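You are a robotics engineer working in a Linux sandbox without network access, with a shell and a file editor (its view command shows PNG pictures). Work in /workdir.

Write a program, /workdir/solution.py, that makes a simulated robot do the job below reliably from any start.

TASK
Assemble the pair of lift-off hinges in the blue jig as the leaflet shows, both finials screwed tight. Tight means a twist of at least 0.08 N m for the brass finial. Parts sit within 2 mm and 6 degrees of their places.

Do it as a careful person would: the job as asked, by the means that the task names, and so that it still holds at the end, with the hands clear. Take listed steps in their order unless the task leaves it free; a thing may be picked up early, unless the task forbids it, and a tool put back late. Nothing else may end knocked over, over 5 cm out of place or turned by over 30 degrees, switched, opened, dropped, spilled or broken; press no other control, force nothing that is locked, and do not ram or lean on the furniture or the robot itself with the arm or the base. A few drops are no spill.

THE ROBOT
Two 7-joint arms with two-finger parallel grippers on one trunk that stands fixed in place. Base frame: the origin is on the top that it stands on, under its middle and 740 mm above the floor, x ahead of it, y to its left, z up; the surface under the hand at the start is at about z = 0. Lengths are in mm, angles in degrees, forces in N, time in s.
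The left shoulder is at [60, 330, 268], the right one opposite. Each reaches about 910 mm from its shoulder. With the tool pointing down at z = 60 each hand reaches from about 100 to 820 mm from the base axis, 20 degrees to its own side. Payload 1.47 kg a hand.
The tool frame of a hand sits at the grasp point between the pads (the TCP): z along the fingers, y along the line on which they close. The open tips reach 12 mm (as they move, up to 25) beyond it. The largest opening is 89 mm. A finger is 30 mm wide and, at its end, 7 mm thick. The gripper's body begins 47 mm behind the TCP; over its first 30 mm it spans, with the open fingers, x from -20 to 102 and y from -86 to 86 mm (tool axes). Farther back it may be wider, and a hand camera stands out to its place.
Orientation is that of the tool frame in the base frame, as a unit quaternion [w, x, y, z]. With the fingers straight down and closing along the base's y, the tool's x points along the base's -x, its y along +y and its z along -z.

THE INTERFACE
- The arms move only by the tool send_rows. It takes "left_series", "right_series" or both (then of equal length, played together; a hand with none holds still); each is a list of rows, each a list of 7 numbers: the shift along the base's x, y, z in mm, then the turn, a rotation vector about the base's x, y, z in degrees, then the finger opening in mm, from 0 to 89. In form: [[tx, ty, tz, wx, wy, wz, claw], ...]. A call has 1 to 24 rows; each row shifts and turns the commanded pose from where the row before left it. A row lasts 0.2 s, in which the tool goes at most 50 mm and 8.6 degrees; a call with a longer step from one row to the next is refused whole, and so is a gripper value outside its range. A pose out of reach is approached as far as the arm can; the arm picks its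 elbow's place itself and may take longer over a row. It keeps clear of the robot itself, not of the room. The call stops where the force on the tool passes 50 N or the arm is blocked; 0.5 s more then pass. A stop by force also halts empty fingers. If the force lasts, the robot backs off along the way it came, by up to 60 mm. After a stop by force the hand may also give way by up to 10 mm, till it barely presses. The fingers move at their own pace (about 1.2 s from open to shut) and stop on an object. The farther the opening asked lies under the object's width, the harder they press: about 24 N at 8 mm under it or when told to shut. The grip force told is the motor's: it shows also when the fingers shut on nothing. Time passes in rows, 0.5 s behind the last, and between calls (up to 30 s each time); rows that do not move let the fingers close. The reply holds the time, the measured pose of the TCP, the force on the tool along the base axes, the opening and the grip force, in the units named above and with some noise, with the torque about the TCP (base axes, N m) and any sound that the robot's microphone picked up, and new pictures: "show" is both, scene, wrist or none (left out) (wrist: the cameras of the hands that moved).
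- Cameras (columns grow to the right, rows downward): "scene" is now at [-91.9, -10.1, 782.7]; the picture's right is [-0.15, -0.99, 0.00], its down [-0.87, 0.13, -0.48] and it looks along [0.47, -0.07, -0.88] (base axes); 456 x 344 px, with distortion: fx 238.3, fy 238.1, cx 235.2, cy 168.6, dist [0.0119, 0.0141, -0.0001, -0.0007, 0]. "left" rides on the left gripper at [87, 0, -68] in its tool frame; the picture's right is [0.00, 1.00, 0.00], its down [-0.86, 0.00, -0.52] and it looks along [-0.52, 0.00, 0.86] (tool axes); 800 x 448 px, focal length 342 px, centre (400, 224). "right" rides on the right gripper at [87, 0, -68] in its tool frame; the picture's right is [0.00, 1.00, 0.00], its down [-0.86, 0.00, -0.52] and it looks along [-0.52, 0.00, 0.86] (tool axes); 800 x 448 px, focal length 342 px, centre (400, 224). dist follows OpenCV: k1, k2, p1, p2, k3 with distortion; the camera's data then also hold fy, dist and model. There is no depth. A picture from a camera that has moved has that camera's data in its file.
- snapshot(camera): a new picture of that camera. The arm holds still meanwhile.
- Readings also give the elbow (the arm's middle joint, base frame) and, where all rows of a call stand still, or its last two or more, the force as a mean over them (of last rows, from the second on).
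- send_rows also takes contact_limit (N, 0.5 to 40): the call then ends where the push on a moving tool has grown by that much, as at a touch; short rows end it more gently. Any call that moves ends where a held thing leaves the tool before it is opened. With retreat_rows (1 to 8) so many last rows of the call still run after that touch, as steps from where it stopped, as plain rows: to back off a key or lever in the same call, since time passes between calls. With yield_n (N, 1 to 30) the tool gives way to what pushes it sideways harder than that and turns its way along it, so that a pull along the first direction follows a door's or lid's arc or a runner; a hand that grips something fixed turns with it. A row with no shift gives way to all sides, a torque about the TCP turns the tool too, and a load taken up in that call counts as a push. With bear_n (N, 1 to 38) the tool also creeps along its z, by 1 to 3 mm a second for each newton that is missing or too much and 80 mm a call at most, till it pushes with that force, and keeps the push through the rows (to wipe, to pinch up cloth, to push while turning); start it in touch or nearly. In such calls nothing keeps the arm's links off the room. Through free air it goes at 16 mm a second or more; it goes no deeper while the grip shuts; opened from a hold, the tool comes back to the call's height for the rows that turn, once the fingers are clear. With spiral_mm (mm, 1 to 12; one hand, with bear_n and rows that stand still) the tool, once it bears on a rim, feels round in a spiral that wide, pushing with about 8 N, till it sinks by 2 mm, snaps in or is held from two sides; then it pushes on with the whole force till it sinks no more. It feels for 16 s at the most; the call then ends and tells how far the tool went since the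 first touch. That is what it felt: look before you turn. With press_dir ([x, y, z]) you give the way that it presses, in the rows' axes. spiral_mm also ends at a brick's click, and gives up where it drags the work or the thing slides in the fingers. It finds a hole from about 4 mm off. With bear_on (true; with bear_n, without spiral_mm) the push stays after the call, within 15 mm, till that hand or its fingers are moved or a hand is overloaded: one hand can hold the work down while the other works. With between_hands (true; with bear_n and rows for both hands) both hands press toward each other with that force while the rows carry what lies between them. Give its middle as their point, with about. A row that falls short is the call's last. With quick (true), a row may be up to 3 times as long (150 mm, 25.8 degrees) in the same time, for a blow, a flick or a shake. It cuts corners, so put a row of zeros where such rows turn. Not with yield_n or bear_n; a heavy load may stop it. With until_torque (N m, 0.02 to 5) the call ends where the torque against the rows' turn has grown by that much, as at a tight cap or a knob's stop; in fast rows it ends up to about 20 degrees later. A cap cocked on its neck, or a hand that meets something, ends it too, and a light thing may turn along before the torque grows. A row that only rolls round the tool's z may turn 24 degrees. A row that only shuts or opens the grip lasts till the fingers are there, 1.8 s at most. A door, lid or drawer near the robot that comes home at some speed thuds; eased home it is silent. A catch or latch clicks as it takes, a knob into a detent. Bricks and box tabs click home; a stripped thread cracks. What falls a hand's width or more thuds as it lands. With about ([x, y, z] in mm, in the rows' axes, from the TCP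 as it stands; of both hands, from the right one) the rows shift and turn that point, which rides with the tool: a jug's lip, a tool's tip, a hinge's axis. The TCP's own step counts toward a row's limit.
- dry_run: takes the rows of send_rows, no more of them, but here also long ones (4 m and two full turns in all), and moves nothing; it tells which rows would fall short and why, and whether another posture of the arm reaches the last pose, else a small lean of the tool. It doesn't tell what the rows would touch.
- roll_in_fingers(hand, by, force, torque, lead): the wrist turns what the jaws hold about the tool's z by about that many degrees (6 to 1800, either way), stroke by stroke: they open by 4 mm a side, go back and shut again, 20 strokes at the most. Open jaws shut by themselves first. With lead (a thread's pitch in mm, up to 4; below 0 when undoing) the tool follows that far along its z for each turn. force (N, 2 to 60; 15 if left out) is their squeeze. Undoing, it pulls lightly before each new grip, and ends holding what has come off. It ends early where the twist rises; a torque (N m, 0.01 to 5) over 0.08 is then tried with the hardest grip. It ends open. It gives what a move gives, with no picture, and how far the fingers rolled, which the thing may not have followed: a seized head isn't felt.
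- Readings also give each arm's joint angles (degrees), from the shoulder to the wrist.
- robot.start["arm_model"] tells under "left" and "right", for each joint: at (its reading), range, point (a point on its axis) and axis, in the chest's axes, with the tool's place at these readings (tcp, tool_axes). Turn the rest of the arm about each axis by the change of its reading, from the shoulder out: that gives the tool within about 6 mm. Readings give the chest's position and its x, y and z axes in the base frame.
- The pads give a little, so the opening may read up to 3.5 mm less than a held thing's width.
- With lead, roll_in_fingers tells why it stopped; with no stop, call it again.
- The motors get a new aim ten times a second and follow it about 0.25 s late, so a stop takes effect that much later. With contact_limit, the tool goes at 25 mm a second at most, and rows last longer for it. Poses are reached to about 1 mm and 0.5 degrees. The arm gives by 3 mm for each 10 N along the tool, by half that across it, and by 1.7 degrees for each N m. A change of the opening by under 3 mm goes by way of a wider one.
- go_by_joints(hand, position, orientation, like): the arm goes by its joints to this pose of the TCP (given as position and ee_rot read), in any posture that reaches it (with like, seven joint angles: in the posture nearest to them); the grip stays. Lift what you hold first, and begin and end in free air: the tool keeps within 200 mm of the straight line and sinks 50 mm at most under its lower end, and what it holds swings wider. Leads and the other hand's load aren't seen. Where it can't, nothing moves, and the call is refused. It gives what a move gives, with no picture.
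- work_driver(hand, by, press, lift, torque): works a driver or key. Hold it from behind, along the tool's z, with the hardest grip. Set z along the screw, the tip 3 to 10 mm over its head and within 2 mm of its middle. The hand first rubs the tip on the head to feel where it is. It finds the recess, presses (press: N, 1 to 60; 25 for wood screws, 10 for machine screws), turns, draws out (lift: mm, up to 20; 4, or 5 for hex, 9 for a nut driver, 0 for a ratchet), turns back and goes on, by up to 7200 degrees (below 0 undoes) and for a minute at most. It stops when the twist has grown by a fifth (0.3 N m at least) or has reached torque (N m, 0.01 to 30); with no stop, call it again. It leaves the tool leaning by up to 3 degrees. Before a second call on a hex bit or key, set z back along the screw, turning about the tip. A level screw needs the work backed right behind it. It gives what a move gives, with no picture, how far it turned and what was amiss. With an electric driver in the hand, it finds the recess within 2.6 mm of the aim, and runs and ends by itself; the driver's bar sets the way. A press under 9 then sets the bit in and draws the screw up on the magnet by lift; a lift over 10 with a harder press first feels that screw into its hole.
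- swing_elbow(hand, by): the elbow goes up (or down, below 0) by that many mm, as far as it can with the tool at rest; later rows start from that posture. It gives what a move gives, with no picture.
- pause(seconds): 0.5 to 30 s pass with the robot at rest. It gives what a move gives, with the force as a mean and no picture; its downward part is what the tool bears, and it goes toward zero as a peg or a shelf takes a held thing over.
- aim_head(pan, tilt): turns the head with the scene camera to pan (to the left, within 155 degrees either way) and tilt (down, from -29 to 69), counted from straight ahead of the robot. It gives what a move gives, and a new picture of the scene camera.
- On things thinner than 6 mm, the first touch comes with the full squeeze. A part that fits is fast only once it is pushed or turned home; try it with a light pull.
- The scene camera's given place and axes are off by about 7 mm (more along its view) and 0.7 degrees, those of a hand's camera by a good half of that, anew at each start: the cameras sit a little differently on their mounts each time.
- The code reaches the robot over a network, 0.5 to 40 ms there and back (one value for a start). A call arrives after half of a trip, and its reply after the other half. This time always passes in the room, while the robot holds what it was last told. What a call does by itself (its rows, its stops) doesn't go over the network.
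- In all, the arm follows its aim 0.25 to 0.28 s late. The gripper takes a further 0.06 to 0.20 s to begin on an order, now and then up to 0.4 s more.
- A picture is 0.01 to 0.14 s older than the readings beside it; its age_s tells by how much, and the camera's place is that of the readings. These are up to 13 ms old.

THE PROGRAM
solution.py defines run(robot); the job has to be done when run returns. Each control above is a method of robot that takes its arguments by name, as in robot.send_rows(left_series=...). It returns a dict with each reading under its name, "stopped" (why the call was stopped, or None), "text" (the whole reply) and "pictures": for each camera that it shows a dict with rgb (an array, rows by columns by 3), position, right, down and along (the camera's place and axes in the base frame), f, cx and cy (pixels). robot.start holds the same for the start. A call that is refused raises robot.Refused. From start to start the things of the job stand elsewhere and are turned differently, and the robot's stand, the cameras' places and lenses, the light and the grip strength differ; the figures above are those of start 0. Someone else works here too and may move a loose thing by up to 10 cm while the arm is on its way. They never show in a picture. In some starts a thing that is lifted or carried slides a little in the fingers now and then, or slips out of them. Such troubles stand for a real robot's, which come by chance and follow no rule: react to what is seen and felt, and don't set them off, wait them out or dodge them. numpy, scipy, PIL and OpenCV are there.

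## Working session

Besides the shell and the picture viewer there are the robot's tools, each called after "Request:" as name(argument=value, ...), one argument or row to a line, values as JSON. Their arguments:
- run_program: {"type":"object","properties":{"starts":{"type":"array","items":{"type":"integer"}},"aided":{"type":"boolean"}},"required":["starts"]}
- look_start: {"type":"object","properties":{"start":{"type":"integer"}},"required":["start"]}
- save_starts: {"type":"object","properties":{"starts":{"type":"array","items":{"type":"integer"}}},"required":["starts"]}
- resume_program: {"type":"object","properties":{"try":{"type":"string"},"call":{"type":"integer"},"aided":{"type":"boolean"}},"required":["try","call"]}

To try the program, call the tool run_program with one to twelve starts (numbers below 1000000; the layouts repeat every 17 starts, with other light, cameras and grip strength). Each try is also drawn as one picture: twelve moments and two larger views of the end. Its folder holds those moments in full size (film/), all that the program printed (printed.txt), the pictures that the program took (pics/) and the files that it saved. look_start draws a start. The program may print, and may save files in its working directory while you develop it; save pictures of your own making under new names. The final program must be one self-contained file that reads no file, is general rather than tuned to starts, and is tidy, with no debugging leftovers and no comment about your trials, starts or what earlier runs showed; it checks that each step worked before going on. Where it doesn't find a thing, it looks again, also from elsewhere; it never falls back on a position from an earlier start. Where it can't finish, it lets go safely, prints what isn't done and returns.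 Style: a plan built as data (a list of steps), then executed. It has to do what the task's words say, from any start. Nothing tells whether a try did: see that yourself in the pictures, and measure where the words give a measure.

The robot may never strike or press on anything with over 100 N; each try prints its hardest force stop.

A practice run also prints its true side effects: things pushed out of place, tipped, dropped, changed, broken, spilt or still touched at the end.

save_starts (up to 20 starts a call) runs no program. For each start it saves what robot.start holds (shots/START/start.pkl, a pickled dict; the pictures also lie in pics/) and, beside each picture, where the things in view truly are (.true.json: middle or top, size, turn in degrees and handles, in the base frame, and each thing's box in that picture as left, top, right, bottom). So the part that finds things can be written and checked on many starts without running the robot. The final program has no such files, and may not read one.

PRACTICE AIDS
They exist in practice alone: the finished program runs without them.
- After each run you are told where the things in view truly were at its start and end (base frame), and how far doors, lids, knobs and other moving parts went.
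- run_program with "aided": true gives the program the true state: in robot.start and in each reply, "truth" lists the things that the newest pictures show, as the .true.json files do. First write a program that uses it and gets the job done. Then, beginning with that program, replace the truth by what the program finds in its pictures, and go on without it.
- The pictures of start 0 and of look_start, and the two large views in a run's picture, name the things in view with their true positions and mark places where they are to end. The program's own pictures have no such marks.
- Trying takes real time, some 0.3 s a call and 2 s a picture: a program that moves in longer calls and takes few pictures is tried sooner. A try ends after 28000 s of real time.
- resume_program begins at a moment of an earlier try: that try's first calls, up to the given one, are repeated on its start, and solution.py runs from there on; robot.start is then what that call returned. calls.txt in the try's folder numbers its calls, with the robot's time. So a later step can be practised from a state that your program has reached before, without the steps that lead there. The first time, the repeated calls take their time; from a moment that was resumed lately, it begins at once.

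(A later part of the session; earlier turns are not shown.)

Request:
run_program(
  starts=[68,69,70,71,72,73,74,75,76,77,78,79],
)

```text
start 68: the program ran to its end; ended at 713 s after 394 calls; force stops 0; side effects: none; picture: runs/031_start68/film.png
truly, at the start (base frame, mm): frame leaf middle [350.0, 169.0, 58.0], turned 90.0 degrees; door leaf middle [271.0, 269.0, 7.0], turned 69.0 degrees; frame leaf middle [350.0, -309.0, 58.0], turned -90.0 degrees; door leaf middle [373.0, -471.0, 5.0], turned -67.0 degrees; brass finial middle [408.0, 295.0, 13.0], turned -129.0 degrees; brass finial middle [446.0, -269.0, 13.0], turned 63.0 degrees; leaflet middle [590.0, -154.0, 133.0], turned -95.0 degrees
truly, at the end (base frame, mm): frame leaf middle [330.0, 17.0, 60.0], turned 90.0 degrees; brass bearing ring middle [330.0, -4.0, 60.0], turned -143.0 degrees; door leaf middle [330.0, -20.0, 60.0], turned -90.0 degrees; frame leaf middle [330.0, -157.0, 60.0], turned -90.0 degrees; brass bearing ring middle [330.0, -136.0, 60.0], turned -73.0 degrees; door leaf middle [330.0, -120.0, 60.0], turned 91.0 degrees; brass finial middle [330.0, -4.0, 118.0], turned -23.0 degrees; brass finial middle [330.0, -136.0, 118.0], turned -155.0 degrees; grooved roller middle [310.0, 460.0, 9.0], turned -90.0 degrees; grooved roller middle [242.0, 495.0, 9.0], turned -90.0 degrees; grooved roller middle [310.0, 530.0, 9.0], turned -90.0 degrees; black bridge plate middle [400.0, 520.0, 21.0], turned -90.0 degrees; grooved roller middle [242.0, 565.0, 9.0], turned -90.0 degrees; grooved roller middle [310.0, 600.0, 9.0], turned -90.0 degrees; guide pillar middle [185.0, -770.0, 54.0], turned -90.0 degrees; hole punch middle [135.0, -770.0, 29.0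], turned -90.0 degrees
calls 394 pictures 78 real 792 cpu 60

start 69: the program ran to its end; ended at 2007 s after 1081 calls; force stops 0; side effects: none; picture: runs/031_start69/film.png
truly, at the start (base frame, mm): frame leaf middle [300.0, 219.0, 58.0], turned 90.0 degrees; door leaf middle [368.0, 160.0, 5.0], turned 28.0 degrees; frame leaf middle [300.0, -259.0, 58.0], turned -90.0 degrees; door leaf middle [364.0, -393.0, 8.0], turned 58.0 degrees; brass finial middle [259.0, 332.0, 8.0], turned -92.0 degrees; brass finial middle [385.0, -366.0, 13.0], turned -16.0 degrees; leaflet middle [545.0, -12.0, 133.0], turned -85.0 degrees; grooved roller middle [260.0, 510.0, 9.0], turned -90.0 degrees; black bridge plate middle [350.0, 570.0, 21.0], turned -90.0 degrees; grooved roller middle [260.0, 580.0, 9.0], turned -90.0 degrees
truly, at the end (base frame, mm): frame leaf middle [280.0, 67.0, 60.0], turned 90.0 degrees; brass bearing ring middle [280.0, 46.0, 60.0], turned 29.0 degrees; door leaf middle [280.0, 30.0, 60.0], turned -91.0 degrees; frame leaf middle [280.0, -107.0, 60.0], turned -89.0 degrees; brass bearing ring middle [280.0, -87.0, 60.0], turned -72.0 degrees; door leaf middle [280.0, -70.0, 60.0], turned 90.0 degrees; brass finial middle [280.0, 46.0, 118.0], turned 37.0 degrees; brass finial middle [280.0, -86.0, 118.0], turned 148.0 degrees; grooved roller middle [260.0, 510.0, 9.0], turned -90.0 degrees; black bridge plate middle [350.0, 570.0, 21.0], turned -90.0 degrees; grooved roller middle [260.0, 580.0, 9.0], turned -90.0 degrees; grooved roller middle [192.0, 615.0, 9.0], turned -90.0 degrees; grooved roller middle [260.0, 650.0, 9.0], turned -90.0 degrees; guide pillar middle [135.0, -720.0, 54.0], turned -90.0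 degrees; hole punch middle [85.0, -720.0, 29.0], turned -90.0 degrees; guide pillar middle [135.0, -780.0, 54.0], turned -90.0 degrees
[c385] screw: no arm finds a way there
[c434] screw: no arm finds a way there
[c512] screw: no arm finds a way there
[c561] screw: no arm finds a way there
[c610] screw: no arm finds a way there
[c688] screw: no arm finds a way there
[c739] screw: no arm finds a way there
[c788] screw: no arm finds a way there
[c866] screw: no arm finds a way there
[c915] screw: no arm finds a way there
calls 1081 pictures 187 real 2087 cpu 568

start 70: the program ran to its end; ended at 1040 s after 564 calls; force stops 0; side effects: none; picture: runs/031_start70/film.png
truly, at the start (base frame, mm): frame leaf middle [350.0, 169.0, 58.0], turned 90.0 degrees; door leaf middle [118.0, 60.0, 5.0], turned -179.0 degrees; frame leaf middle [350.0, -309.0, 58.0], turned -90.0 degrees; door leaf middle [224.0, -432.0, 5.0], turned -68.0 degrees; brass finial middle [350.0, 316.0, 8.0], turned 179.0 degrees; brass finial middle [322.0, -76.0, 21.0], turned 141.0 degrees; leaflet middle [580.0, -103.0, 133.0], turned -97.0 degrees; grooved roller middle [310.0, 460.0, 9.0], turned -90.0 degrees
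truly, at the end (base frame, mm): frame leaf middle [330.0, 17.0, 60.0], turned 90.0 degrees; brass bearing ring middle [330.0, -4.0, 60.0], turned 135.0 degrees; door leaf middle [330.0, -20.0, 60.0], turned -90.0 degrees; frame leaf middle [330.0, -157.0, 60.0], turned -90.0 degrees; brass bearing ring middle [330.0, -136.0, 60.0], turned -42.0 degrees; door leaf middle [330.0, -120.0, 60.0], turned 91.0 degrees; brass finial middle [330.0, -4.0, 118.0], turned -130.0 degrees; brass finial middle [331.0, -136.0, 118.0], turned -115.0 degrees; grooved roller middle [310.0, 460.0, 9.0], turned -90.0 degrees; grooved roller middle [242.0, 495.0, 9.0], turned -90.0 degrees; grooved roller middle [310.0, 530.0, 9.0], turned -90.0 degrees; black bridge plate middle [400.0, 520.0, 21.0], turned -90.0 degrees; grooved roller middle [242.0, 565.0, 9.0], turned -90.0 degrees; grooved roller middle [310.0, 600.0, 9.0], turned -90.0 degrees; guide pillar middle [185.0, -770.0, 54.0], turned -90.0 degrees; hole punch middle [135.0, -770.0, 29.0], turned -90.0 degrees
calls 564 pictures 98 real 1180 cpu 150

start 71: the program ran to its end; ended at 1055 s after 555 calls; force stops 0; side effects: none; picture: runs/031_start71/film.png
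truly, at the start (base frame, mm): frame leaf middle [300.0, 169.0, 58.0], turned 90.0 degrees; steel pivot pin middle [195.0, 125.0, 46.0], turned -90.0 degrees; door leaf middle [305.0, 72.0, 18.0], turned 102.0 degrees; frame leaf middle [300.0, -309.0, 58.0], turned -90.0 degrees; steel pivot pin middle [195.0, -265.0, 46.0], turned -90.0 degrees; brass bearing ring middle [191.0, -320.0, 27.0], turned -95.0 degrees; door leaf middle [356.0, -177.0, 8.0], turned -120.0 degrees; brass finial middle [358.0, -55.0, 13.0], turned -140.0 degrees; brass finial middle [381.0, -281.0, 13.0], turned 69.0 degrees; leaflet middle [536.0, -124.0, 133.0], turned -86.0 degrees; guide pillar middle [135.0, -770.0, 54.0], turned -90.0 degrees; guide pillar middle [135.0, -830.0, 54.0], turned -90.0 degrees; hole punch middle [85.0, -770.0, 29.0], turned -90.0 degrees; hole punch middle [85.0, -820.0, 29.0], turned -90.0 degrees; black thumb screw middle [33.0, -785.0, 28.0], turned -90.0 degrees; hole punch middle [85.0, -870.0, 29.0], turned -90.0 degrees
truly, at the end (base frame, mm): frame leaf middle [280.0, 17.0, 60.0], turned 91.0 degrees; brass bearing ring middle [280.0, -4.0, 60.0], turned 12.0 degrees; door leaf middle [280.0, -20.0, 60.0], turned -89.0 degrees; frame leaf middle [280.0, -157.0, 60.0], turned -89.0 degrees; steel pivot pin middle [280.0, -136.0, 60.0], turned -15.0 degrees; brass bearing ring middle [280.0, -136.0, 60.0], turned 175.0 degrees; door leaf middle [280.0, -120.0, 60.0], turned 90.0 degrees; brass finial middle [280.0, -4.0, 118.0], turned 119.0 degrees; brass finial middle [280.0, -136.0, 118.0], turned -80.0 degrees; grooved roller middle [260.0, 460.0, 9.0], turned -90.0 degrees; black bridge plate middle [350.0, 520.0, 21.0], turned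 -90.0 degrees; grooved roller middle [260.0, 530.0, 9.0], turned -90.0 degrees; grooved roller middle [260.0, 600.0, 9.0], turned -90.0 degrees; guide pillar middle [135.0, -770.0, 54.0], turned -90.0 degrees; hole punch middle [85.0, -770.0, 29.0], turned -90.0 degrees; guide pillar middle [135.0, -830.0, 54.0], turned -90.0 degrees
[c63] make_room: the left door leaf has slipped out of the left hand
[c143] seat: the left pin has slipped out of the left hand
[c196] seat: the left ring has slipped out of the left hand
[c216] seat: the left ring is not where it was
calls 555 pictures 108 real 1319 cpu 244

start 72: the program ran to its end; ended at 765 s after 428 calls; force stops 0; side effects: none; picture: runs/031_start72/film.png
truly, at the start (base frame, mm): frame leaf middle [350.0, 319.0, 58.0], turned 90.0 degrees; door leaf middle [186.0, 260.0, 5.0], turned 30.0 degrees; frame leaf middle [350.0, -159.0, 58.0], turned -90.0 degrees; door leaf middle [425.0, 4.0, 5.0], turned 168.0 degrees; brass finial middle [439.0, -239.0, 13.0], turned 81.0 degrees; leaflet middle [579.0, 33.0, 133.0], turned -91.0 degrees
truly, at the end (base frame, mm): frame leaf middle [330.0, 167.0, 60.0], turned 90.0 degrees; brass bearing ring middle [330.0, 146.0, 60.0], turned 123.0 degrees; door leaf middle [330.0, 130.0, 60.0], turned -89.0 degrees; frame leaf middle [330.0, -7.0, 60.0], turned -90.0 degrees; brass bearing ring middle [330.0, 14.0, 60.0], turned -16.0 degrees; door leaf middle [330.0, 30.0, 60.0], turned 91.0 degrees; brass finial middle [329.0, 146.0, 118.0], turned 118.0 degrees; brass finial middle [330.0, 14.0, 118.0], turned -7.0 degrees; grooved roller middle [310.0, 610.0, 9.0], turned -90.0 degrees; grooved roller middle [242.0, 645.0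, 9.0], turned -90.0 degrees; grooved roller middle [310.0, 680.0, 9.0], turned -90.0 degrees; black bridge plate middle [400.0, 670.0, 21.0], turned -90.0 degrees; guide pillar middle [185.0, -620.0, 54.0], turned -90.0 degrees; grooved roller middle [242.0, 715.0, 9.0], turned -90.0 degrees; grooved roller middle [310.0, 750.0, 9.0], turned -90.0 degrees; hole punch middle [135.0, -620.0, 29.0], turned -90.0 degrees
[c279] seat: the right door leaf is not where it was
calls 428 pictures 84 real 1030 cpu 119

start 73: the program ran to its end; ended at 3854 s after 2654 calls; force stops 0; side effects: none; picture: runs/031_start73/film.png
truly, at the start (base frame, mm): frame leaf middle [350.0, 169.0, 58.0], turned 90.0 degrees; steel pivot pin middle [245.0, 125.0, 46.0], turned -90.0 degrees; door leaf middle [215.0, 285.0, 5.0], turned -58.0 degrees; frame leaf middle [350.0, -309.0, 58.0], turned -90.0 degrees; steel pivot pin middle [245.0, -265.0, 46.0], turned -90.0 degrees; brass bearing ring middle [252.0, -345.0, 27.0], turned -107.0 degrees; door leaf middle [177.0, -425.0, 5.0], turned 137.0 degrees; brass finial middle [270.0, -65.0, 13.0], turned 163.0 degrees; brass finial middle [401.0, -329.0, 13.0], turned 118.0 degrees; leaflet middle [527.0, -65.0, 133.0], turned -99.0 degrees; guide pillar middle [185.0, -770.0, 54.0], turned -90.0 degrees; guide pillar middle [185.0, -830.0, 54.0], turned -90.0 degrees; hole punch middle [135.0, -770.0, 29.0], turned -90.0 degrees; hole punch middle [135.0, -820.0, 29.0], turned -90.0 degrees; black thumb screw middle [83.0, -785.0, 28.0], turned -90.0 degrees; hole punch middle [135.0, -870.0, 29.0], turned -90.0 degrees
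truly, at the end (base frame, mm): frame leaf middle [387.0, 7.0, 21.0], turned 84.0 degrees; steel pivot pin middle [400.0, -16.0, 17.0], turned -77.0 degrees; door leaf middle [215.0, 285.0, 5.0], turned -58.0 degrees; frame leaf middle [330.0, -157.0, 60.0], turned -90.0 degrees; door leaf middle [177.0, -425.0, 5.0], turned 137.0 degrees; brass finial middle [270.0, -65.0, 13.0], turned 163.0 degrees; brass finial middle [401.0, -329.0, 13.0], turned 118.0 degrees; grooved roller middle [310.0, 460.0, 9.0], turned -90.0 degrees; grooved roller middle [242.0, 495.0, 9.0], turned -90.0 degrees; grooved roller middle [310.0, 530.0, 9.0], turned -90.0 degrees; black bridge plate middle [400.0, 520.0, 21.0], turned -90.0 degrees; grooved roller middle [242.0, 565.0, 9.0], turned -90.0 degrees; grooved roller middle [310.0, 600.0, 9.0], turned -90.0 degrees; guide pillar middle [185.0, -770.0, 54.0], turned -90.0 degrees; hole punch middle [135.0, -770.0, 29.0], turned -90.0 degrees; guide pillar middle [185.0, -830.0, 54.0], turned -90.0 degrees
[c63] seat: the left frame leaf has slipped out of the left hand
[c256] seat: the left ring is not in its place
[c299] seat: the left ring is not in its place
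[c373] seat: the left ring is not in its place
[c416] seat: the left ring is not in its place
[c690] seat: the left ring is nowhere to be seen
[c934] seat: the left ring is nowhere to be seen
[c1139] seat: the left ring is nowhere to be seen
[c1344] seat: the left ring is nowhere to be seen
[c1588] seat: the left ring is nowhere to be seen
[c1793] seat: the left ring is nowhere to be seen
[c1998] seat: the left ring is nowhere to be seen
[c2242] seat: the left ring is nowhere to be seen
[c2447] seat: the left ring is nowhere to be seen
[c2652] seat: the left ring is nowhere to be seen
[c2652] Not done: seat left ring, seat right ring, seat left door leaf, seat right door leaf, screw left finial, screw right finial, check left finial, check right finial
calls 2654 pictures 710 real 2862 cpu 409

start 74: the program ran to its end; ended at 1015 s after 581 calls; force stops 0; side effects: none; picture: runs/031_start74/film.png
truly, at the start (base frame, mm): frame leaf middle [350.0, 119.0, 58.0], turned 90.0 degrees; door leaf middle [304.0, 231.0, 9.0], turned -18.0 degrees; frame leaf middle [350.0, -359.0, 58.0], turned -90.0 degrees; door leaf middle [421.0, -478.0, 9.0], turned 79.0 degrees; brass finial middle [405.0, -107.0, 13.0], turned -105.0 degrees; brass finial middle [328.0, -510.0, 13.0], turned -125.0 degrees; leaflet middle [571.0, -81.0, 133.0], turned -96.0 degrees
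truly, at the end (base frame, mm): frame leaf middle [330.0, -33.0, 60.0], turned 91.0 degrees; brass bearing ring middle [330.0, -54.0, 60.0], turned -149.0 degrees; door leaf middle [330.0, -70.0, 60.0], turned -89.0 degrees; frame leaf middle [330.0, -207.0, 60.0], turned -90.0 degrees; steel pivot pin middle [330.0, -186.0, 60.0], turned -76.0 degrees; brass bearing ring middle [330.0, -186.0, 60.0], turned -35.0 degrees; door leaf middle [330.0, -170.0, 60.0], turned 91.0 degrees; brass finial middle [330.0, -54.0, 118.0], turned 108.0 degrees; grooved roller middle [310.0, 410.0, 9.0], turned -90.0 degrees; grooved roller middle [242.0, 445.0, 9.0], turned -90.0 degrees; grooved roller middle [310.0, 480.0, 9.0], turned -90.0 degrees; black bridge plate middle [400.0, 470.0, 21.0], turned -90.0 degrees; grooved roller middle [242.0, 515.0, 9.0], turned -90.0 degrees; grooved roller middle [310.0, 550.0, 9.0], turned -90.0 degrees; guide pillar middle [185.0, -820.0, 54.0], turned -90.0 degrees; hole punch middle [135.0, -820.0, 29.0], turned -90.0 degrees
[c458] screw: the right finial is not where it was
calls 581 pictures 119 real 1234 cpu 195

start 75: the program ran to its end; ended at 864 s after 464 calls; force stops 0; side effects: none; picture: runs/031_start75/film.png
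truly, at the start (base frame, mm): frame leaf middle [350.0, 319.0, 58.0], turned 90.0 degrees; steel pivot pin middle [245.0, 275.0, 46.0], turned -90.0 degrees; door leaf middle [397.0, 212.0, 9.0], turned -154.0 degrees; frame leaf middle [350.0, -159.0, 58.0], turned -90.0 degrees; steel pivot pin middle [245.0, -115.0, 46.0], turned -90.0 degrees; door leaf middle [234.0, -273.0, 5.0], turned 83.0 degrees; brass finial middle [382.0, 471.0, 13.0], turned -127.0 degrees; brass finial middle [208.0, -203.0, 13.0], turned 46.0 degrees; leaflet middle [531.0, 178.0, 133.0], turned -81.0 degrees; black bridge plate middle [400.0, 670.0, 21.0], turned -90.0 degrees; grooved roller middle [310.0, 610.0, 9.0], turned -90.0 degrees; grooved roller middle [310.0, 680.0, 9.0], turned -90.0 degrees
truly, at the end (base frame, mm): frame leaf middle [330.0, 167.0, 60.0], turned 90.0 degrees; steel pivot pin middle [408.0, 136.0, 4.0], turned 137.0 degrees; brass bearing ring middle [277.0, 28.0, 3.0], turned 137.0 degrees; door leaf middle [330.0, 130.0, 60.0], turned -89.0 degrees; frame leaf middle [330.0, -7.0, 60.0], turned -89.0 degrees; brass bearing ring middle [330.0, 14.0, 60.0], turned 136.0 degrees; door leaf middle [330.0, 29.0, 60.0], turned 91.0 degrees; brass finial middle [329.0, 147.0, 118.0], turned -98.0 degrees; brass finial middle [330.0, 13.0, 118.0], turned 160.0 degrees; grooved roller middle [310.0, 610.0, 9.0], turned -90.0 degrees; grooved roller middle [242.0, 645.0, 9.0], turned -90.0 degrees; grooved roller middle [310.0, 680.0, 9.0], turned -90.0 degrees; black bridge plate middle [400.0, 670.0, 21.0], turned -90.0 degrees; guide pillar middle [185.0, -620.0, 54.0], turned -90.0 degrees; grooved roller middle [242.0, 715.0, 9.0], turned -90.0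 degrees; grooved roller middle [310.0, 750.0, 9.0], turned -90.0 degrees
[c306] seat: the left door leaf does not enter
calls 464 pictures 89 real 1095 cpu 133

start 76: the program ran to its end; ended at 1188 s after 659 calls; force stops 0; side effects: none; picture: runs/031_start76/film.png
truly, at the start (base frame, mm): frame leaf middle [350.0, 169.0, 58.0], turned 90.0 degrees; door leaf middle [168.0, 94.0, 5.0], turned 142.0 degrees; frame leaf middle [350.0, -309.0, 58.0], turned -90.0 degrees; steel pivot pin middle [245.0, -265.0, 46.0], turned -90.0 degrees; door leaf middle [433.0, -415.0, 5.0], turned -25.0 degrees; brass finial middle [443.0, 287.0, 13.0], turned -77.0 degrees; brass finial middle [444.0, -338.0, 8.0], turned 113.0 degrees; leaflet middle [535.0, -105.0, 133.0], turned -95.0 degrees; grooved roller middle [310.0, 460.0, 9.0], turned -90.0 degrees; black bridge plate middle [400.0, 520.0, 21.0], turned -90.0 degrees
truly, at the end (base frame, mm): frame leaf middle [330.0, 17.0, 60.0], turned 90.0 degrees; door leaf middle [330.0, -20.0, 60.0], turned -89.0 degrees; frame leaf middle [330.0, -157.0, 60.0], turned -90.0 degrees; brass bearing ring middle [330.0, -137.0, 60.0], turned -26.0 degrees; door leaf middle [330.0, -121.0, 60.0], turned 91.0 degrees; brass finial middle [330.0, -4.0, 118.0], turned 33.0 degrees; brass finial middle [330.0, -137.0, 118.0], turned 101.0 degrees; grooved roller middle [310.0, 460.0, 9.0], turned -90.0 degrees; grooved roller middle [242.0, 495.0, 9.0], turned -90.0 degrees; grooved roller middle [310.0, 530.0, 9.0], turned -90.0 degrees; black bridge plate middle [400.0, 520.0, 21.0], turned -90.0 degrees; grooved roller middle [242.0, 565.0, 9.0], turned -90.0 degrees; grooved roller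 middle [310.0, 600.0, 9.0], turned -90.0 degrees; guide pillar middle [185.0, -770.0, 54.0], turned -90.0 degrees; hole punch middle [135.0, -770.0, 29.0], turned -90.0 degrees; guide pillar middle [185.0, -830.0, 54.0], turned -90.0 degrees
[c51] make_room: the right hand met something on its way
[c68] make_room: the right hand met something on its way
[c116] make_room: the right hand met something on its way
[c194] seat: the left frame leaf has slipped out of the left hand
[c217] seat: the left frame leaf has slipped out of the left hand
calls 659 pictures 137 real 1454 cpu 289

start 77: the program ran to its end; ended at 983 s after 520 calls; force stops 0; side effects: none; picture: runs/031_start77/film.png
truly, at the start (base frame, mm): frame leaf middle [350.0, 219.0, 58.0], turned 90.0 degrees; door leaf middle [269.0, 81.0, 9.0], turned 24.0 degrees; frame leaf middle [350.0, -259.0, 58.0], turned -90.0 degrees; door leaf middle [393.0, -59.0, 9.0], turned 45.0 degrees; brass finial middle [339.0, -417.0, 13.0], turned 50.0 degrees; leaflet middle [595.0, -96.0, 133.0], turned -91.0 degrees
truly, at the end (base frame, mm): frame leaf middle [330.0, 67.0, 60.0], turned 90.0 degrees; brass bearing ring middle [330.0, 46.0, 60.0], turned -150.0 degrees; door leaf middle [330.0, 30.0, 60.0], turned -89.0 degrees; frame leaf middle [330.0, -107.0, 60.0], turned -90.0 degrees; brass bearing ring middle [330.0, -86.0, 60.0], turned 165.0 degrees; door leaf middle [330.0, -70.0, 60.0], turned 91.0 degrees; brass finial middle [329.0, 46.0, 118.0], turned 15.0 degrees; brass finial middle [330.0, -86.0, 118.0], turned 38.0 degrees; grooved roller middle [310.0, 510.0, 9.0], turned -90.0 degrees; grooved roller middle [242.0, 545.0, 9.0], turned -90.0 degrees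; grooved roller middle [310.0, 580.0, 9.0], turned -90.0 degrees; black bridge plate middle [400.0, 570.0, 21.0], turned -90.0 degrees; grooved roller middle [242.0, 615.0, 9.0], turned -90.0 degrees; guide pillar middle [185.0, -720.0, 54.0], turned -90.0 degrees; grooved roller middle [310.0, 650.0, 9.0], turned -90.0 degrees; hole punch middle [135.0, -720.0, 29.0], turned -90.0 degrees
[c355] screw: the left finial is not where it was
calls 520 pictures 95 real 1210 cpu 177

start 78: the program ran to its end; ended at 876 s after 502 calls; force stops 0; side effects: none; picture: runs/031_start78/film.png
truly, at the start (base frame, mm): frame leaf middle [300.0, 269.0, 58.0], turned 90.0 degrees; door leaf middle [109.0, 138.0, 5.0], turned -6.0 degrees; frame leaf middle [300.0, -209.0, 58.0], turned -90.0 degrees; door leaf middle [216.0, 15.0, 5.0], turned 170.0 degrees; brass finial middle [305.0, -359.0, 8.0], turned 52.0 degrees; leaflet middle [536.0, 94.0, 133.0], turned -90.0 degrees; grooved roller middle [260.0, 560.0, 9.0], turned -90.0 degrees
truly, at the end (base frame, mm): frame leaf middle [280.0, 117.0, 60.0], turned 90.0 degrees; brass bearing ring middle [280.0, 96.0, 60.0], turned -15.0 degrees; door leaf middle [280.0, 80.0, 60.0], turned -89.0 degrees; frame leaf middle [280.0, -57.0, 60.0], turned -90.0 degrees; brass bearing ring middle [280.0, -37.0, 60.0], turned 4.0 degrees; door leaf middle [280.0, -20.0, 60.0], turned 91.0 degrees; brass finial middle [280.0, 96.0, 118.0], turned 122.0 degrees; brass finial middle [281.0, -36.0, 118.0], turned -175.0 degrees; grooved roller middle [260.0, 560.0, 9.0], turned -90.0 degrees; black bridge plate middle [350.0, 620.0, 21.0], turned -90.0 degrees; grooved roller middle [192.0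, 595.0, 9.0], turned -90.0 degrees; grooved roller middle [260.0, 630.0, 9.0], turned -90.0 degrees; grooved roller middle [192.0, 665.0, 9.0], turned -90.0 degrees; grooved roller middle [260.0, 700.0, 9.0], turned -90.0 degrees; guide pillar middle [135.0, -670.0, 54.0], turned -90.0 degrees; hole punch middle [85.0, -670.0, 29.0], turned -90.0 degrees
[c117] make_room: the fingers did not shut on the right door leaf as they should
[c118] make_room: the right arm fell short of its aim
calls 502 pictures 98 real 973 cpu 95

start 79: the program ran to its end; ended at 711 s after 429 calls; force stops 0; side effects: none; picture: runs/031_start79/film.png
truly, at the start (base frame, mm): frame leaf middle [350.0, 69.0, 58.0], turned 90.0 degrees; door leaf middle [419.0, 8.0, 7.0], turned -156.0 degrees; frame leaf middle [350.0, -409.0, 58.0], turned -90.0 degrees; steel pivot pin middle [245.0, -365.0, 46.0], turned -90.0 degrees; brass bearing ring middle [249.0, -413.0, 27.0], turned -93.0 degrees; door leaf middle [81.0, -449.0, 5.0], turned 67.0 degrees; brass finial middle [164.0, 158.0, 13.0], turned 28.0 degrees; brass finial middle [249.0, -282.0, 13.0], turned 149.0 degrees; guide pillar middle [185.0, -870.0, 54.0], turned -90.0 degrees; hole punch middle [135.0, -870.0, 29.0], turned -90.0 degrees; black thumb screw middle [83.0, -885.0, 28.0], turned -90.0 degrees; guide pillar middle [185.0, -930.0, 54.0], turned -90.0 degrees; hole punch middle [135.0, -920.0, 29.0], turned -90.0 degrees; hole punch middle [135.0, -970.0, 29.0], turned -90.0 degrees; leaflet middle [573.0, -288.0, 133.0], turned -93.0 degrees
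truly, at the end (base frame, mm): frame leaf middle [330.0, -83.0, 60.0], turned 90.0 degrees; door leaf middle [330.0, -120.0, 60.0], turned -89.0 degrees; frame leaf middle [330.0, -257.0, 60.0], turned -90.0 degrees; door leaf middle [330.0, -220.0, 60.0], turned 91.0 degrees; brass finial middle [329.0, -104.0, 118.0], turned -121.0 degrees; grooved roller middle [310.0, 360.0, 9.0], turned -90.0 degrees; grooved roller middle [242.0, 395.0, 9.0], turned -90.0 degrees; grooved roller middle [310.0, 430.0, 9.0], turned -90.0 degrees; black bridge plate middle [400.0, 420.0, 21.0], turned -90.0 degrees; grooved roller middle [242.0, 465.0, 9.0], turned -90.0 degrees; grooved roller middle [310.0, 500.0, 9.0], turned -90.0 degrees; brass thumb nut middle [225.0, 640.0, 9.0], turned -90.0 degrees; leaflet middle [573.0, -288.0, 133.0], turned -93.0 degrees; guide pillar middle [185.0, -870.0, 54.0], turned -90.0 degrees
[c294] seat: no arm finds a way there
calls 429 pictures 75 real 793 cpu 62
```

```bash
cd /workdir; ls runs | tail -30; wc -l src/*; cat dev/tr.sh dev/tc.sh dev/mk.sh
```

```text
029_start54
029_start55
029_start56
029_start57
029_start58
029_start59
030_start41
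030_start55
030_start57
030_start58
030_start60
030_start61
030_start62
030_start63
030_start64
030_start65
030_start66
030_start67
031_start68
031_start69
031_start70
031_start71
031_start72
031_start73
031_start74
031_start75
031_start76
031_start77
031_start78
031_start79
  252 src/10_geometry.py
  108 src/20_shapes.py
  238 src/30_vision.py
  118 src/40_search.py
  164 src/50_arm.py
  243 src/55_grasps.py
  167 src/60_bench.py
  190 src/70_crew.py
  455 src/80_job.py
 1935 total
# tr.sh run [from-pattern] [to-pattern]: the trace without the plain moves
sed -n "/${2:-===}/,/${3:-NEVERMATCH}/p" /workdir/runs/$1/trace.txt | grep -v "view [0-9]*$" | grep -v "^   c[0-9]* [lr] t.* j\[[^]]*\] \(7\|20\|4\|3\|10\)\? *$" | grep -v "hold before\|dry:" | sed 's/ F\[[^]]*\]//; s/ j\[[^]]*\]//; s/([0-9.]*s)//; s/\.0\([],]\)/\1/g; s/  */ /g' | uniq | cut -c1-${W:-160}
# tc.sh run from to: all the trace between two calls
awk -v a=$2 -v b=$3 '{ if (match($0,/^   c[0-9]+ /)) c=substr($0,5,RLENGTH-5)+0; if (c>=a && c<=b) print }' /workdir/runs/$1/trace.txt | grep -v "hold before" | sed "${F:-s/ F\[[^]]*\]//}; ${J:-s/ j\[[^]]*\]//}; s/([0-9.]*s)//; s/\.0\([],]\)/\1/g; s/  */ /g; s/ t[0-9.]* n/ n/" | uniq -c | sed 's/^ *1 //; s/^ *//' | cut -c1-${W:-170}
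cd /workdir; cat src/[1-9]*.py dev/trace.py ${1:+dev/$1.py} > solution.py; python3 -m py_compile solution.py && rm -rf __pycache__
```

```bash
cd /workdir; cat src/80_job.py
```

```text
# ---------------------------------------------------------------- handling the parts

TIGHT = 0.12                                    # N m, with a margin over the twist that is asked for
DETOUR = {FIT: 0, PASS: 3, STAND: 6, SHIFT: 10, PUSH: 12}
IN_FINGERS = (3, 0.1, 0.05, 0.1, 0.05, 0.1)     # the slack of a part that has not slid, in the tool's axes
SLID = (5, 0.3, 5, 1, 10, 1)


def pads(width):
    """The middle of the pads' ends, in the tool's axes."""
    return Pose(None, (0, 0, tip_reach(width) - 8))


def settled(planned, seen, width):
    """A hold as shutting fingers leave it: centred and squared by them, and otherwise as seen."""
    slide = pads(width).step_to(seen @ planned.inv() @ pads(width)) * (1, 0, 1, 0, 1, 0)
    return pads(width).nudged(slide) @ pads(width).inv() @ planned


class Job:
    def __init__(self, robot):
        self.robot, self.bench = robot, Bench()
        self.crew = Crew(robot, self.bench)

    # Taking hold

    def station_poses(self, arm, part, hold):
        """The tool's poses that put a part so held in its place, the fingers astride the plates; the best first."""
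        tools = [part.goal @ Pose(turn(Z, spin)) @ hold.inv() for spin in ((0,) if "leaf" in part.kind else (90, 270))]
        return sorted(tools, key=arm.strain)

    def ways_to_take(self, part, grasps, others):
        """The ranks, arms and grasps that there is room for; the best first."""
        options, ways = [], []
        for grasp in grasps:
            rank = DETOUR[grasp.use] + 4 * part.fumbles[grasp.use] + grasp.cost + 0.4 * part.failures * RANDOM.random()
            ranks = [(rank + arm.strain(grasp.tool) + norm(arm.wrist(grasp.tool)) / 500
                      + (grasp.use == FIT and arm.strain(self.station_poses(arm, part, grasp.hold)[0])), arm)
                     for arm in self.crew.arms]
            options.append((min(rank for rank, _ in ranks), ranks, grasp))
        for _, ranks, grasp in sorted(options, key=lambda option: option[0]):
            room = len(ways) < 60 and grasp.room(part, others)
            ways += [(rank + 5 / room, arm, grasp) for rank, arm in ranks if room]
        return sorted(ways, key=lambda way: way[0])

    def approach(self, part, worst):
        """Brings a hand over the best grasp. Returns the arm and the grasp."""
        others = self.bench.obstacles(part)
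        ways = self.ways_to_take(part, [grasp for grasp in useful_grasps(part) if grasp.use <= worst], others)
        if worst == PUSH and (not ways or ways[0][0] > DETOUR[SHIFT] + 2):
            ways += self.ways_to_take(part, TightSpot(part, others, self.crew.arms).grasps(), others)
        ways.sort(key=lambda way: way[0])
        part.fumbles.update(grasp.use for _, _, grasp in ways[:1])

        def options():
            for _, arm, grasp in ways:
                arm.claw = grasp.opening
                yield arm, grasp.above(HOVER), [grasp.tool], grasp

        rows, (arm, _, _, grasp) = self.crew.reach_for(options())
        arm.grip(grasp.opening)
        arm.go(rows)
        return arm, grasp

    def look_again(self, arm, part):
        """Checks from above a part that it is still there. Returns the small move that the picture adds to its pose."""
        view, known = arm.look(), self.bench.known(part)
        if view.sees(part.pose.at(part.shape.skin[0]), known).mean() < 0.4:
            return Pose()
        seen = Search(part.kind, [view], known, part.middle).confirm(part.pose, FLAT)
        if seen.merit < 0.35 or norm(seen.middle - part.middle) > 4:
            raise Trouble(f"the {part.name} is not where it was")
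        return seen.pose @ part.pose.inv()

    def take(self, part, worst=PUSH):
        """Shuts a hand on the part where it lies, or pushes it to where that can be done. Returns the arm."""
        arm, grasp = self.approach(part, worst)
        part.sure, change = False, self.look_again(arm, part)
        grasp.tool, part.pose = Pose(grasp.tool.R, change.at(grasp.tool.p)), change @ grasp.part_pose
        hand = Body("hand", hand_shape(round(grasp.width)), grasp.above(-3))
        grazing = grasp.use in (PASS, STAND, SHIFT) and hand.room([self.bench.table, *self.bench.fixtures]) < -0.5
        arm.creep(grasp.above(18), 0.8)
        arm.creep(grasp.above(6), 0.4)
        if arm.feel(grasp.above(-4 * grazing), 6, 1.5):
            if arm.pose.p[2] > grasp.tool.p[2] + 4:
                raise Trouble(f"the fingers met something on their way to the {part.name}")
            arm.move(arm.aim.shifted(0.6 * (tip_reach(grasp.width) - tip_reach(grasp.opening)) * Z))
        if grasp.use == PUSH:
            arm.feel(arm.aim.shifted(grasp.stroke), 12, 3)
            part.pose = part.pose.shifted(arm.pose.p - grasp.tool.p)
            arm.move(arm.aim.shifted(-4 * unit(grasp.stroke)))
        else:
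            self.clasp(arm, part, grasp)
        if grasp.use == FIT:
            self.check_hold(arm, [arm.look()])
        return arm

    def clasp(self, arm, part, grasp):
        arm.grip(0)
        if not max(1.5, grasp.width - 4) < arm.opening < grasp.width + 2.5:
            arm.grip(grasp.opening)
            raise Trouble(f"the fingers did not shut on the {part.name} as they should")
        arm.load, arm.use, arm.hold_width = part, grasp.use, arm.opening
        arm.hold = settled(grasp.hold, arm.pose.inv() @ part.pose, grasp.width)

    def lift(self, arm):
        """Raises the hand, and draws what it has just taken out of what that stood in."""
        if arm.feel(arm.aim.shifted(35 * Z), 20, 5):
            self.let_go(arm)
            raise Trouble("the part does not come free")

    def pick_up(self, part):
        self.lift(self.take(part))
        part.fumbles.clear()

    def let_go(self, arm):
        arm.load = None
        arm.grip(arm.opening + 14)

    def fit_hold(self, arm, views, slack, slide=(0, 0, 0)):
        """The held part fitted to pictures, the first of them by its own hand, from a slide (x, z, tilt) on."""
        tool, (x, z, tilt) = views[0].tool, slide
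        pivot = tool @ pads(arm.opening)
        slid = pivot.nudged(vec(x, 0, z, 0, tilt, 0))
        body = arm.load.moved(slid @ pivot.inv() @ tool @ arm.hold, slack, slid)
        hand = Body("hand", hand_shape(round(arm.opening), False), tool)
        fit([body], views, (6, 4, 2, 2), [hand], spacing=1.5, depth_slack=4)
        return body

    def check_hold(self, arm, views):
        """Finds how the part lies in the fingers. Its own hand's picture tells enough only if it has not slid."""
        best = self.fit_hold(arm, views, SLID if views[1:] else IN_FINGERS)
        for scale in (1, 2, 3) if views[1:] else ():
            for slide in scale * np.array(list(itertools.product((0, -3, 3), (0, 3), (0, -4, 4))))[1:]:
                body = self.fit_hold(arm, views, SLID, slide)
                if body.support > best.support + 0.02:
                    best = body
            if best.support > 0.6:
                break
        if best.support > 0.4:
            arm.hold = views[0].tool.inv() @ best.pose
            arm.load.pose = arm.pose @ arm.hold
        arm.hold_view = views[0]
        return best

    # Turning a part upright

    def meetings(self, giver, taker):
        """Poses for both hands, and the taker's spin, at which a long part can change hands; the best first."""
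        part, options = giver.load, []
        in_hand = axes_from(giver.hold.R[:, 2], Z)
        for x, swing, slope in itertools.product((300, 350), (0, 20, -20, 40, -40), (45, 30, 60)):
            R = axes_from(turn(Z, swing) @ turn(X, taker.side * (slope - 90)) @ Z, -Z) @ in_hand.T
            tool = Pose(R, vec(x, 0, 225) - R @ giver.hold.at(part.shape.middle))
            for spin in (0, 180) if "leaf" in part.kind else range(0, 360, 45):
                grip = tool_from_above(part.kind, spin)
                taking = tool @ giver.hold @ grip
                rank = (giver.strain(tool) + taker.strain(taking) + ("leaf" in part.kind) * spin / 400
                        + taker.strain(self.station_poses(taker, part, grip.inv())[0]))
                options.append((rank + 0.2 * part.failures * RANDOM.random(), tool, taking, grip))
        for _, tool, taking, grip in sorted(options, key=lambda option: option[0]):
            hand, others = Body("hand", hand_shape(25), taking), [giver.hand.moved(tool), *self.bench.obstacles(part)]
            if self.crew.room(giver, tool) >= 15 and hand.room(others) >= 12:
                if taker.can_follow(taker.sweep([taking.nudged(vec(0, 0, -90, 0, 0, 0)), taking])):
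                    yield giver, tool, [], grip

    def hand_over(self, giver):
        """The other hand takes the part by its upper end."""
        part, taker = giver.load, self.crew.other(giver)
        self.crew.park(taker)
        part.fumbles[PASS] += 1
        rows, (_, _, _, grip) = self.crew.reach_for(self.meetings(giver, taker))
        giver.go(rows)

        def behind(distance):
            return (part.pose @ grip).nudged(vec(0, 0, -distance, 0, 0, 0))

        width = FROM_ABOVE[part.kind][2]
        taker.grip(width + 21)
        taker.go(self.crew.reach_for([(taker, behind(100), [behind(0)])])[0])
        try:
            views = [giver.look(), taker.look()]
            self.check_hold(giver, views)
            giver.grip(0)
            taker.move(behind(50), 15)
            self.check_hold(giver, [giver.look(), taker.look(), views[1]])
            giver.grip(0)
            taker.creep(behind(30), 0.8)
            taker.creep(behind(0))
            self.clasp(taker, part, Grasp(FIT, behind(0), part.pose, width, 0))
        except Trouble:
            taker.move(taker.aim.nudged(vec(0, 0, -70, 0, 0, 0)), 15)
            raise
        self.let_go(giver)
        giver.move(giver.aim.nudged(vec(0, 0, -60, 0, 0, 0)), 12)
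        self.check_hold(taker, [taker.look(), giver.look()])
        self.crew.park(giver)

    def laid_down(self, arm):
        """The load, turned to rest on the table as far as the hand can lean for it, with its middle over the origin."""
        part, axis = arm.load, arm.load.pose.R[:, 2]
        upright = arm.use in (FIT, STAND) or part.kind == "ring" or part.kind == "finial" and axis[2] > 0.9
        lying = (axis + 0.2 * arm.pose.R[:, 0] * (axis @ arm.pose.R[:, 2]) * (abs(axis[2]) > 0.9)) * (1, 1, 0)
        spin = to_rotvec(rotation_between(axis, Z * np.sign(axis[2] + (arm.use != SHIFT)) if upright else lying))
        for share in (1, 0.8, 0.6, 0.4, 0.2, 0):
            R = from_rotvec(share * spin) @ part.pose.R
            if (R @ arm.hold.R.T)[2, 2] < -0.45:
                break
        pose = Pose(R, -R @ part.shape.middle)
        lowest = min(body.heights.min() for body in arm.bodies(pose @ arm.hold.inv()))
        return part.moved(pose.shifted(-lowest * Z))

    def free_places(self, arm):
        """Tool poses that set the load down on the table with room to take it again; the best first."""
        part, bench, resting = arm.load, self.bench, self.laid_down(arm)
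        others = bench.obstacles(part) + bench.hinges()
        grasps = sorted(useful_grasps(resting), key=lambda grasp: DETOUR[grasp.use] + grasp.cost)
        grasps = list(itertools.islice((grasp for grasp in grasps if grasp.room(resting, [])), 3))
        spots = bench.jig.p * (1, 1, 0) + [(x, y, 0) for x in range(-150, 151, 25) for y in range(-400, 401, 25)]
        spare = np.min([body.gap(spots + 10 * Z) for body in others], axis=0) - part.shape.length / 2
        costs = [25 / np.clip(clear, 1, 60) + norm(spot - part.middle) / 600 for spot, clear in zip(spots, spare)]
        options = []
        for i, yaw in itertools.product([i for i in np.argsort(costs)[:60] if spare[i] > 18], range(0, 360, 30)):
            move = Pose(turn(Z, yaw), spots[i])
            later = min((taker.strain(move @ grasp.tool) for grasp in grasps for taker in self.crew.arms), default=0)
            options.append((costs[i] + arm.strain(move @ resting.pose @ arm.hold.inv()) + later, move))
        for _, move in sorted(options, key=lambda option: option[0]):
            tool, body = move @ resting.pose @ arm.hold.inv(), part.moved(move @ resting.pose)
            again = (Grasp(grasp.use, move @ grasp.tool, body.pose, grasp.width, 0) for grasp in grasps)
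            if Body("hand", hand_shape(round(arm.opening + 14)), tool).room(others) >= 10:
                if not grasps or any(grasp.room(body, others) > 6 for grasp in again):
                    yield arm, tool.shifted(60 * Z), [tool]

    def set_down(self, arm):
        part = arm.load
        rows, (_, _, (tool,)) = self.crew.reach_for(self.free_places(arm))
        arm.go(rows)
        if not arm.feel(tool.shifted(6 * Z), 3.5, 4):
            arm.feel(tool.shifted(-10 * Z), 2.5, 1)
        self.let_go(arm)
        arm.feel(arm.aim.shifted(35 * Z), 7, 5)
        part.sure = False

    def fetch(self, part):
        """Gets the part into a hand, held for assembly; or returns None if it turns out to be in its place."""
        for _ in range(10):
            arm = self.crew.holder(part)
            if arm is None:
                if not part.sure:
                    self.crew.find(part)
                if self.in_place(part):
                    return None
                self.pick_up(part)
            elif arm.use == FIT:
                return arm
            elif arm.use == PASS and part.fumbles[PASS] < 2:
                self.hand_over(arm)
            else:
                self.set_down(arm)
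        raise Trouble(f"the {part.name} cannot be taken as assembly needs it")

    # Assembly

    def in_place(self, part):
        aside, above, angle = part.off_goal()
        return aside < 2.5 and -2.5 < above < (6 if part.kind == "finial" else 2.5) and angle < 6

    def carry_to_station(self, arm):
        """Brings the part over its place. Returns the tool's pose that would put it there, and the hinge's offset."""
        part, others = arm.load, self.bench.obstacles(arm.load)
        rows, (_, _, (tool,)) = self.crew.reach_for((arm, tool.shifted((part.entry + 30) * Z), [tool])
                                                    for tool in self.station_poses(arm, part, arm.hold)
                                                    if arm.hand.moved(tool.shifted(Z)).room(others) > 0.5)
        goal = tool @ arm.hold
        arm.go(rows)
        views = [arm.look()]
        if part.misses or drift(part.moved(views[0].tool @ arm.hold), views[0], arm.hold_view) > 0.8:
            side_view = self.crew.side_view(arm)
            arm.grip(0)
            views = [arm.look(), side_view]
        self.check_hold(arm, views)
        aside = self.bench.measure_hinge(part.side, views, [part, arm.hand])
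        return goal @ arm.hold.inv(), aside + turn(Z, 137 * part.misses) @ X * min(0.5 * part.misses, 1.5)

    def lower(self, arm, tool, aside):
        """Lowers the part onto its place till it rests. Tells how far short of it that is."""
        part, entering = arm.load, tool.shifted(aside + arm.load.entry * Z)
        past_plate = -3 * part.side * self.bench.jig.R[:, 1] * (part.kind in ("ring", "door leaf"))
        arm.creep(entering.shifted(17 * Z + past_plate), 0.8)
        arm.creep(entering.shifted(7 * Z + past_plate), 0.4)
        arm.creep(entering.shifted(3 * Z), 0.4)
        if part.kind == "finial":
            arm.feel(entering.shifted(-8 * Z), 5, 1)
        elif not arm.feel(entering.shifted(-8 * Z), 10, 2):
            arm.feel(tool.shifted(-0.5 * Z), 10, 3)
        return arm.pose.p[2] - tool.p[2]

    def withdraw(self, arm):
        part = arm.load
        part.misses += 1
        self.lift(arm)
        raise Trouble(f"the {part.name} does not enter")

    def seat(self, part):
        arm = self.fetch(part)
        if arm:
            short = self.lower(arm, *self.carry_to_station(arm))
            if short > 12:
                self.withdraw(arm)
            self.let_go(arm)
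            part.sure = False
            arm.move(arm.aim.shifted(65 * Z), 15)
            views = [arm.look()]
            goal = part.goal.shifted(self.bench.measure_hinge(part.side, views, [part]))
            search = Search(part.kind, views, self.bench.known(part), part.middle)
            seen = search.confirm(goal, (0.3, 0.3, 3, 0.1, 0.1, 1))
            part.pose = seen.pose
            if seen.merit < CONVINCING or not self.in_place(part):
                self.crew.find(part)
        if not self.in_place(part):
            raise Trouble(f"the {part.name} is not in its place")
        part.done = True

    def screw(self, part):
        arm = self.fetch(part)
        if arm:
            short = self.lower(arm, *self.carry_to_station(arm))
            if not 1 < short < 7:
                self.withdraw(arm)
        else:
            arm = self.take(part, FIT)
        arm.load, part.sure = None, False
        for _ in range(3):
            arm.read(self.robot.roll_in_fingers(hand=arm.name, by=720, lead=1.1, torque=TIGHT))
            arm.aim, arm.claw, ending = arm.pose, arm.opening, arm.stopped or ""
            if ending:
                break
        arm.move(arm.aim.shifted(45 * Z), 15)
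        self.crew.find(part)
        if self.in_place(part) and part.off_goal()[1] > 2.5 and not ending:
            arm = self.take(part, FIT)
            self.lift(arm)
            self.set_down(arm)
            raise Trouble(f"the {part.name} does not take the thread")
        if not ("rose to the torque" in ending and self.in_place(part) and part.off_goal()[1] < 2):
            raise Trouble(f"the {part.name} is not tight")
        part.done = True

    def inspect(self, side):
        """Measures the parts that show of a finished hinge, and returns them."""
        shown = [part for part in self.bench.parts.values() if part.side == side and part.kind != "pin"]
        views = self.crew.look_round(self.bench.parts["ring", side])
        bodies = [part.moved(part.pose, (1, 1, 1, 1, 1, 2)) for part in shown]
        fit(bodies, views, (6, 4, 2, 2), self.bench.fixtures[:1], spacing=1.5)
        for part, body in zip(shown, bodies):
            part.pose, part.support = body.pose, body.support
        return shown

    def nudge(self, finial):
        """Takes a hinge by its finial to the middle of the play that it has."""
        arm = self.take(finial, FIT)
        arm.load, target = None, arm.pose.p + finial.goal.p - finial.pose.p
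        for _ in range(2):
            arm.feel(arm.aim.shifted((target - arm.pose.p) * (1, 1, 0)), 5, 1)
        self.let_go(arm)
        arm.move(arm.aim.shifted(45 * Z), 15)

    def check(self, finial):
        for allowed in (1.1, 1.4, math.inf):
            shown = self.inspect(finial.side)
            if finial.off_goal()[0] < allowed:
                break
            self.nudge(finial)
        for part in shown:
            aside, above, angle = part.off_goal()
            if max(aside, abs(above)) > 2 or angle > 6:
                raise Trouble(f"the {part.name} is off its place")

    # Preparation

    def survey(self):
        crew, bench = self.crew, self.bench
        for arm in crew.arms:
            crew.park(arm)
        scene = next((view for view in crew.scene() if bench.glimpse_jig(view)), None)
        if scene is None:
            raise Trouble("the jig is nowhere to be seen")
        views = crew.overview()
        bench.measure_fixtures(views)
        bench.measure_leaflet(views, scene)
        bench.list_parts(views)

    def in_the_way(self, part):
        """Tells whether a loose part lies against another, or where the hinges leave too little room to take it."""
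        bench, hinges = self.bench, self.bench.hinges()
        later = [body for body in bench.obstacles(part) if not isinstance(body, Part) or body.kind in LOOSE] + hinges
        rooms = (grasp.room(part, later) for _, _, grasp in self.ways_to_take(part, useful_grasps(part), later)[:10])
        neighbours = hinges + [other for other in bench.parts.values() if other is not part]
        return part.room(neighbours) < 8 or max(rooms, default=0) < 3

    def make_room(self, part):
        for _ in range(5):
            if self.crew.holder(part):
                self.set_down(self.crew.holder(part))
            if not part.sure:
                self.crew.find(part)
            if not self.in_the_way(part) or part.failures > 6 and part.room(self.bench.hinges()) > 3:
                return
            self.pick_up(part)
        raise Trouble(f"the {part.name} stays in the way")

    def attempt(self, step, *parts):
        """Does a step, trying anew after trouble. Tells whether it worked."""
        stuck = False
        for count in range(14):
            try:
                for arm in self.crew.arms * stuck:
                    self.crew.park(arm)
                if count % 5 == 4 and parts and self.crew.holder(parts[0]):
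                    self.set_down(self.crew.holder(parts[0]))
                if count % 3 == 2 and parts and not self.crew.holder(parts[0]):
                    self.bench.review(self.crew.overview())
                getattr(self, step)(*parts)
                return True
            except (Trouble, self.robot.Refused) as trouble:
                print(f"{step}: {trouble}")
                stuck = isinstance(trouble, (Stuck, self.robot.Refused))
                for part in parts:
                    part.sure, part.failures = False, part.failures + 1
        return False

    def leave(self):
        """Puts down what a hand still holds, and takes both hands clear."""
        for arm in sorted(self.crew.arms, key=lambda arm: bool(arm.load)):
            if arm.load:
                self.set_down(arm)
            self.crew.park(arm)


PLAN = [("survey",)]
PLAN += [("make_room", (kind, side)) for kind in LOOSE for side in SIDES]
PLAN += [("seat", (kind, side)) for kind in ("frame leaf", "pin", "ring", "door leaf") for side in SIDES]
PLAN += [(step, ("finial", side)) for step in ("screw", "check") for side in SIDES]


def run(robot):
    job = Job(robot)
    for number, (step, *keys) in enumerate(PLAN):
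        if not job.attempt(step, *(job.bench.parts[key] for key in keys)):
            left_over = (" ".join([step, *(name_of(*key) for key in keys)]) for step, *keys in PLAN[number:])
            print("Not done:", ", ".join(left_over))
            break
    job.attempt("leave")
```

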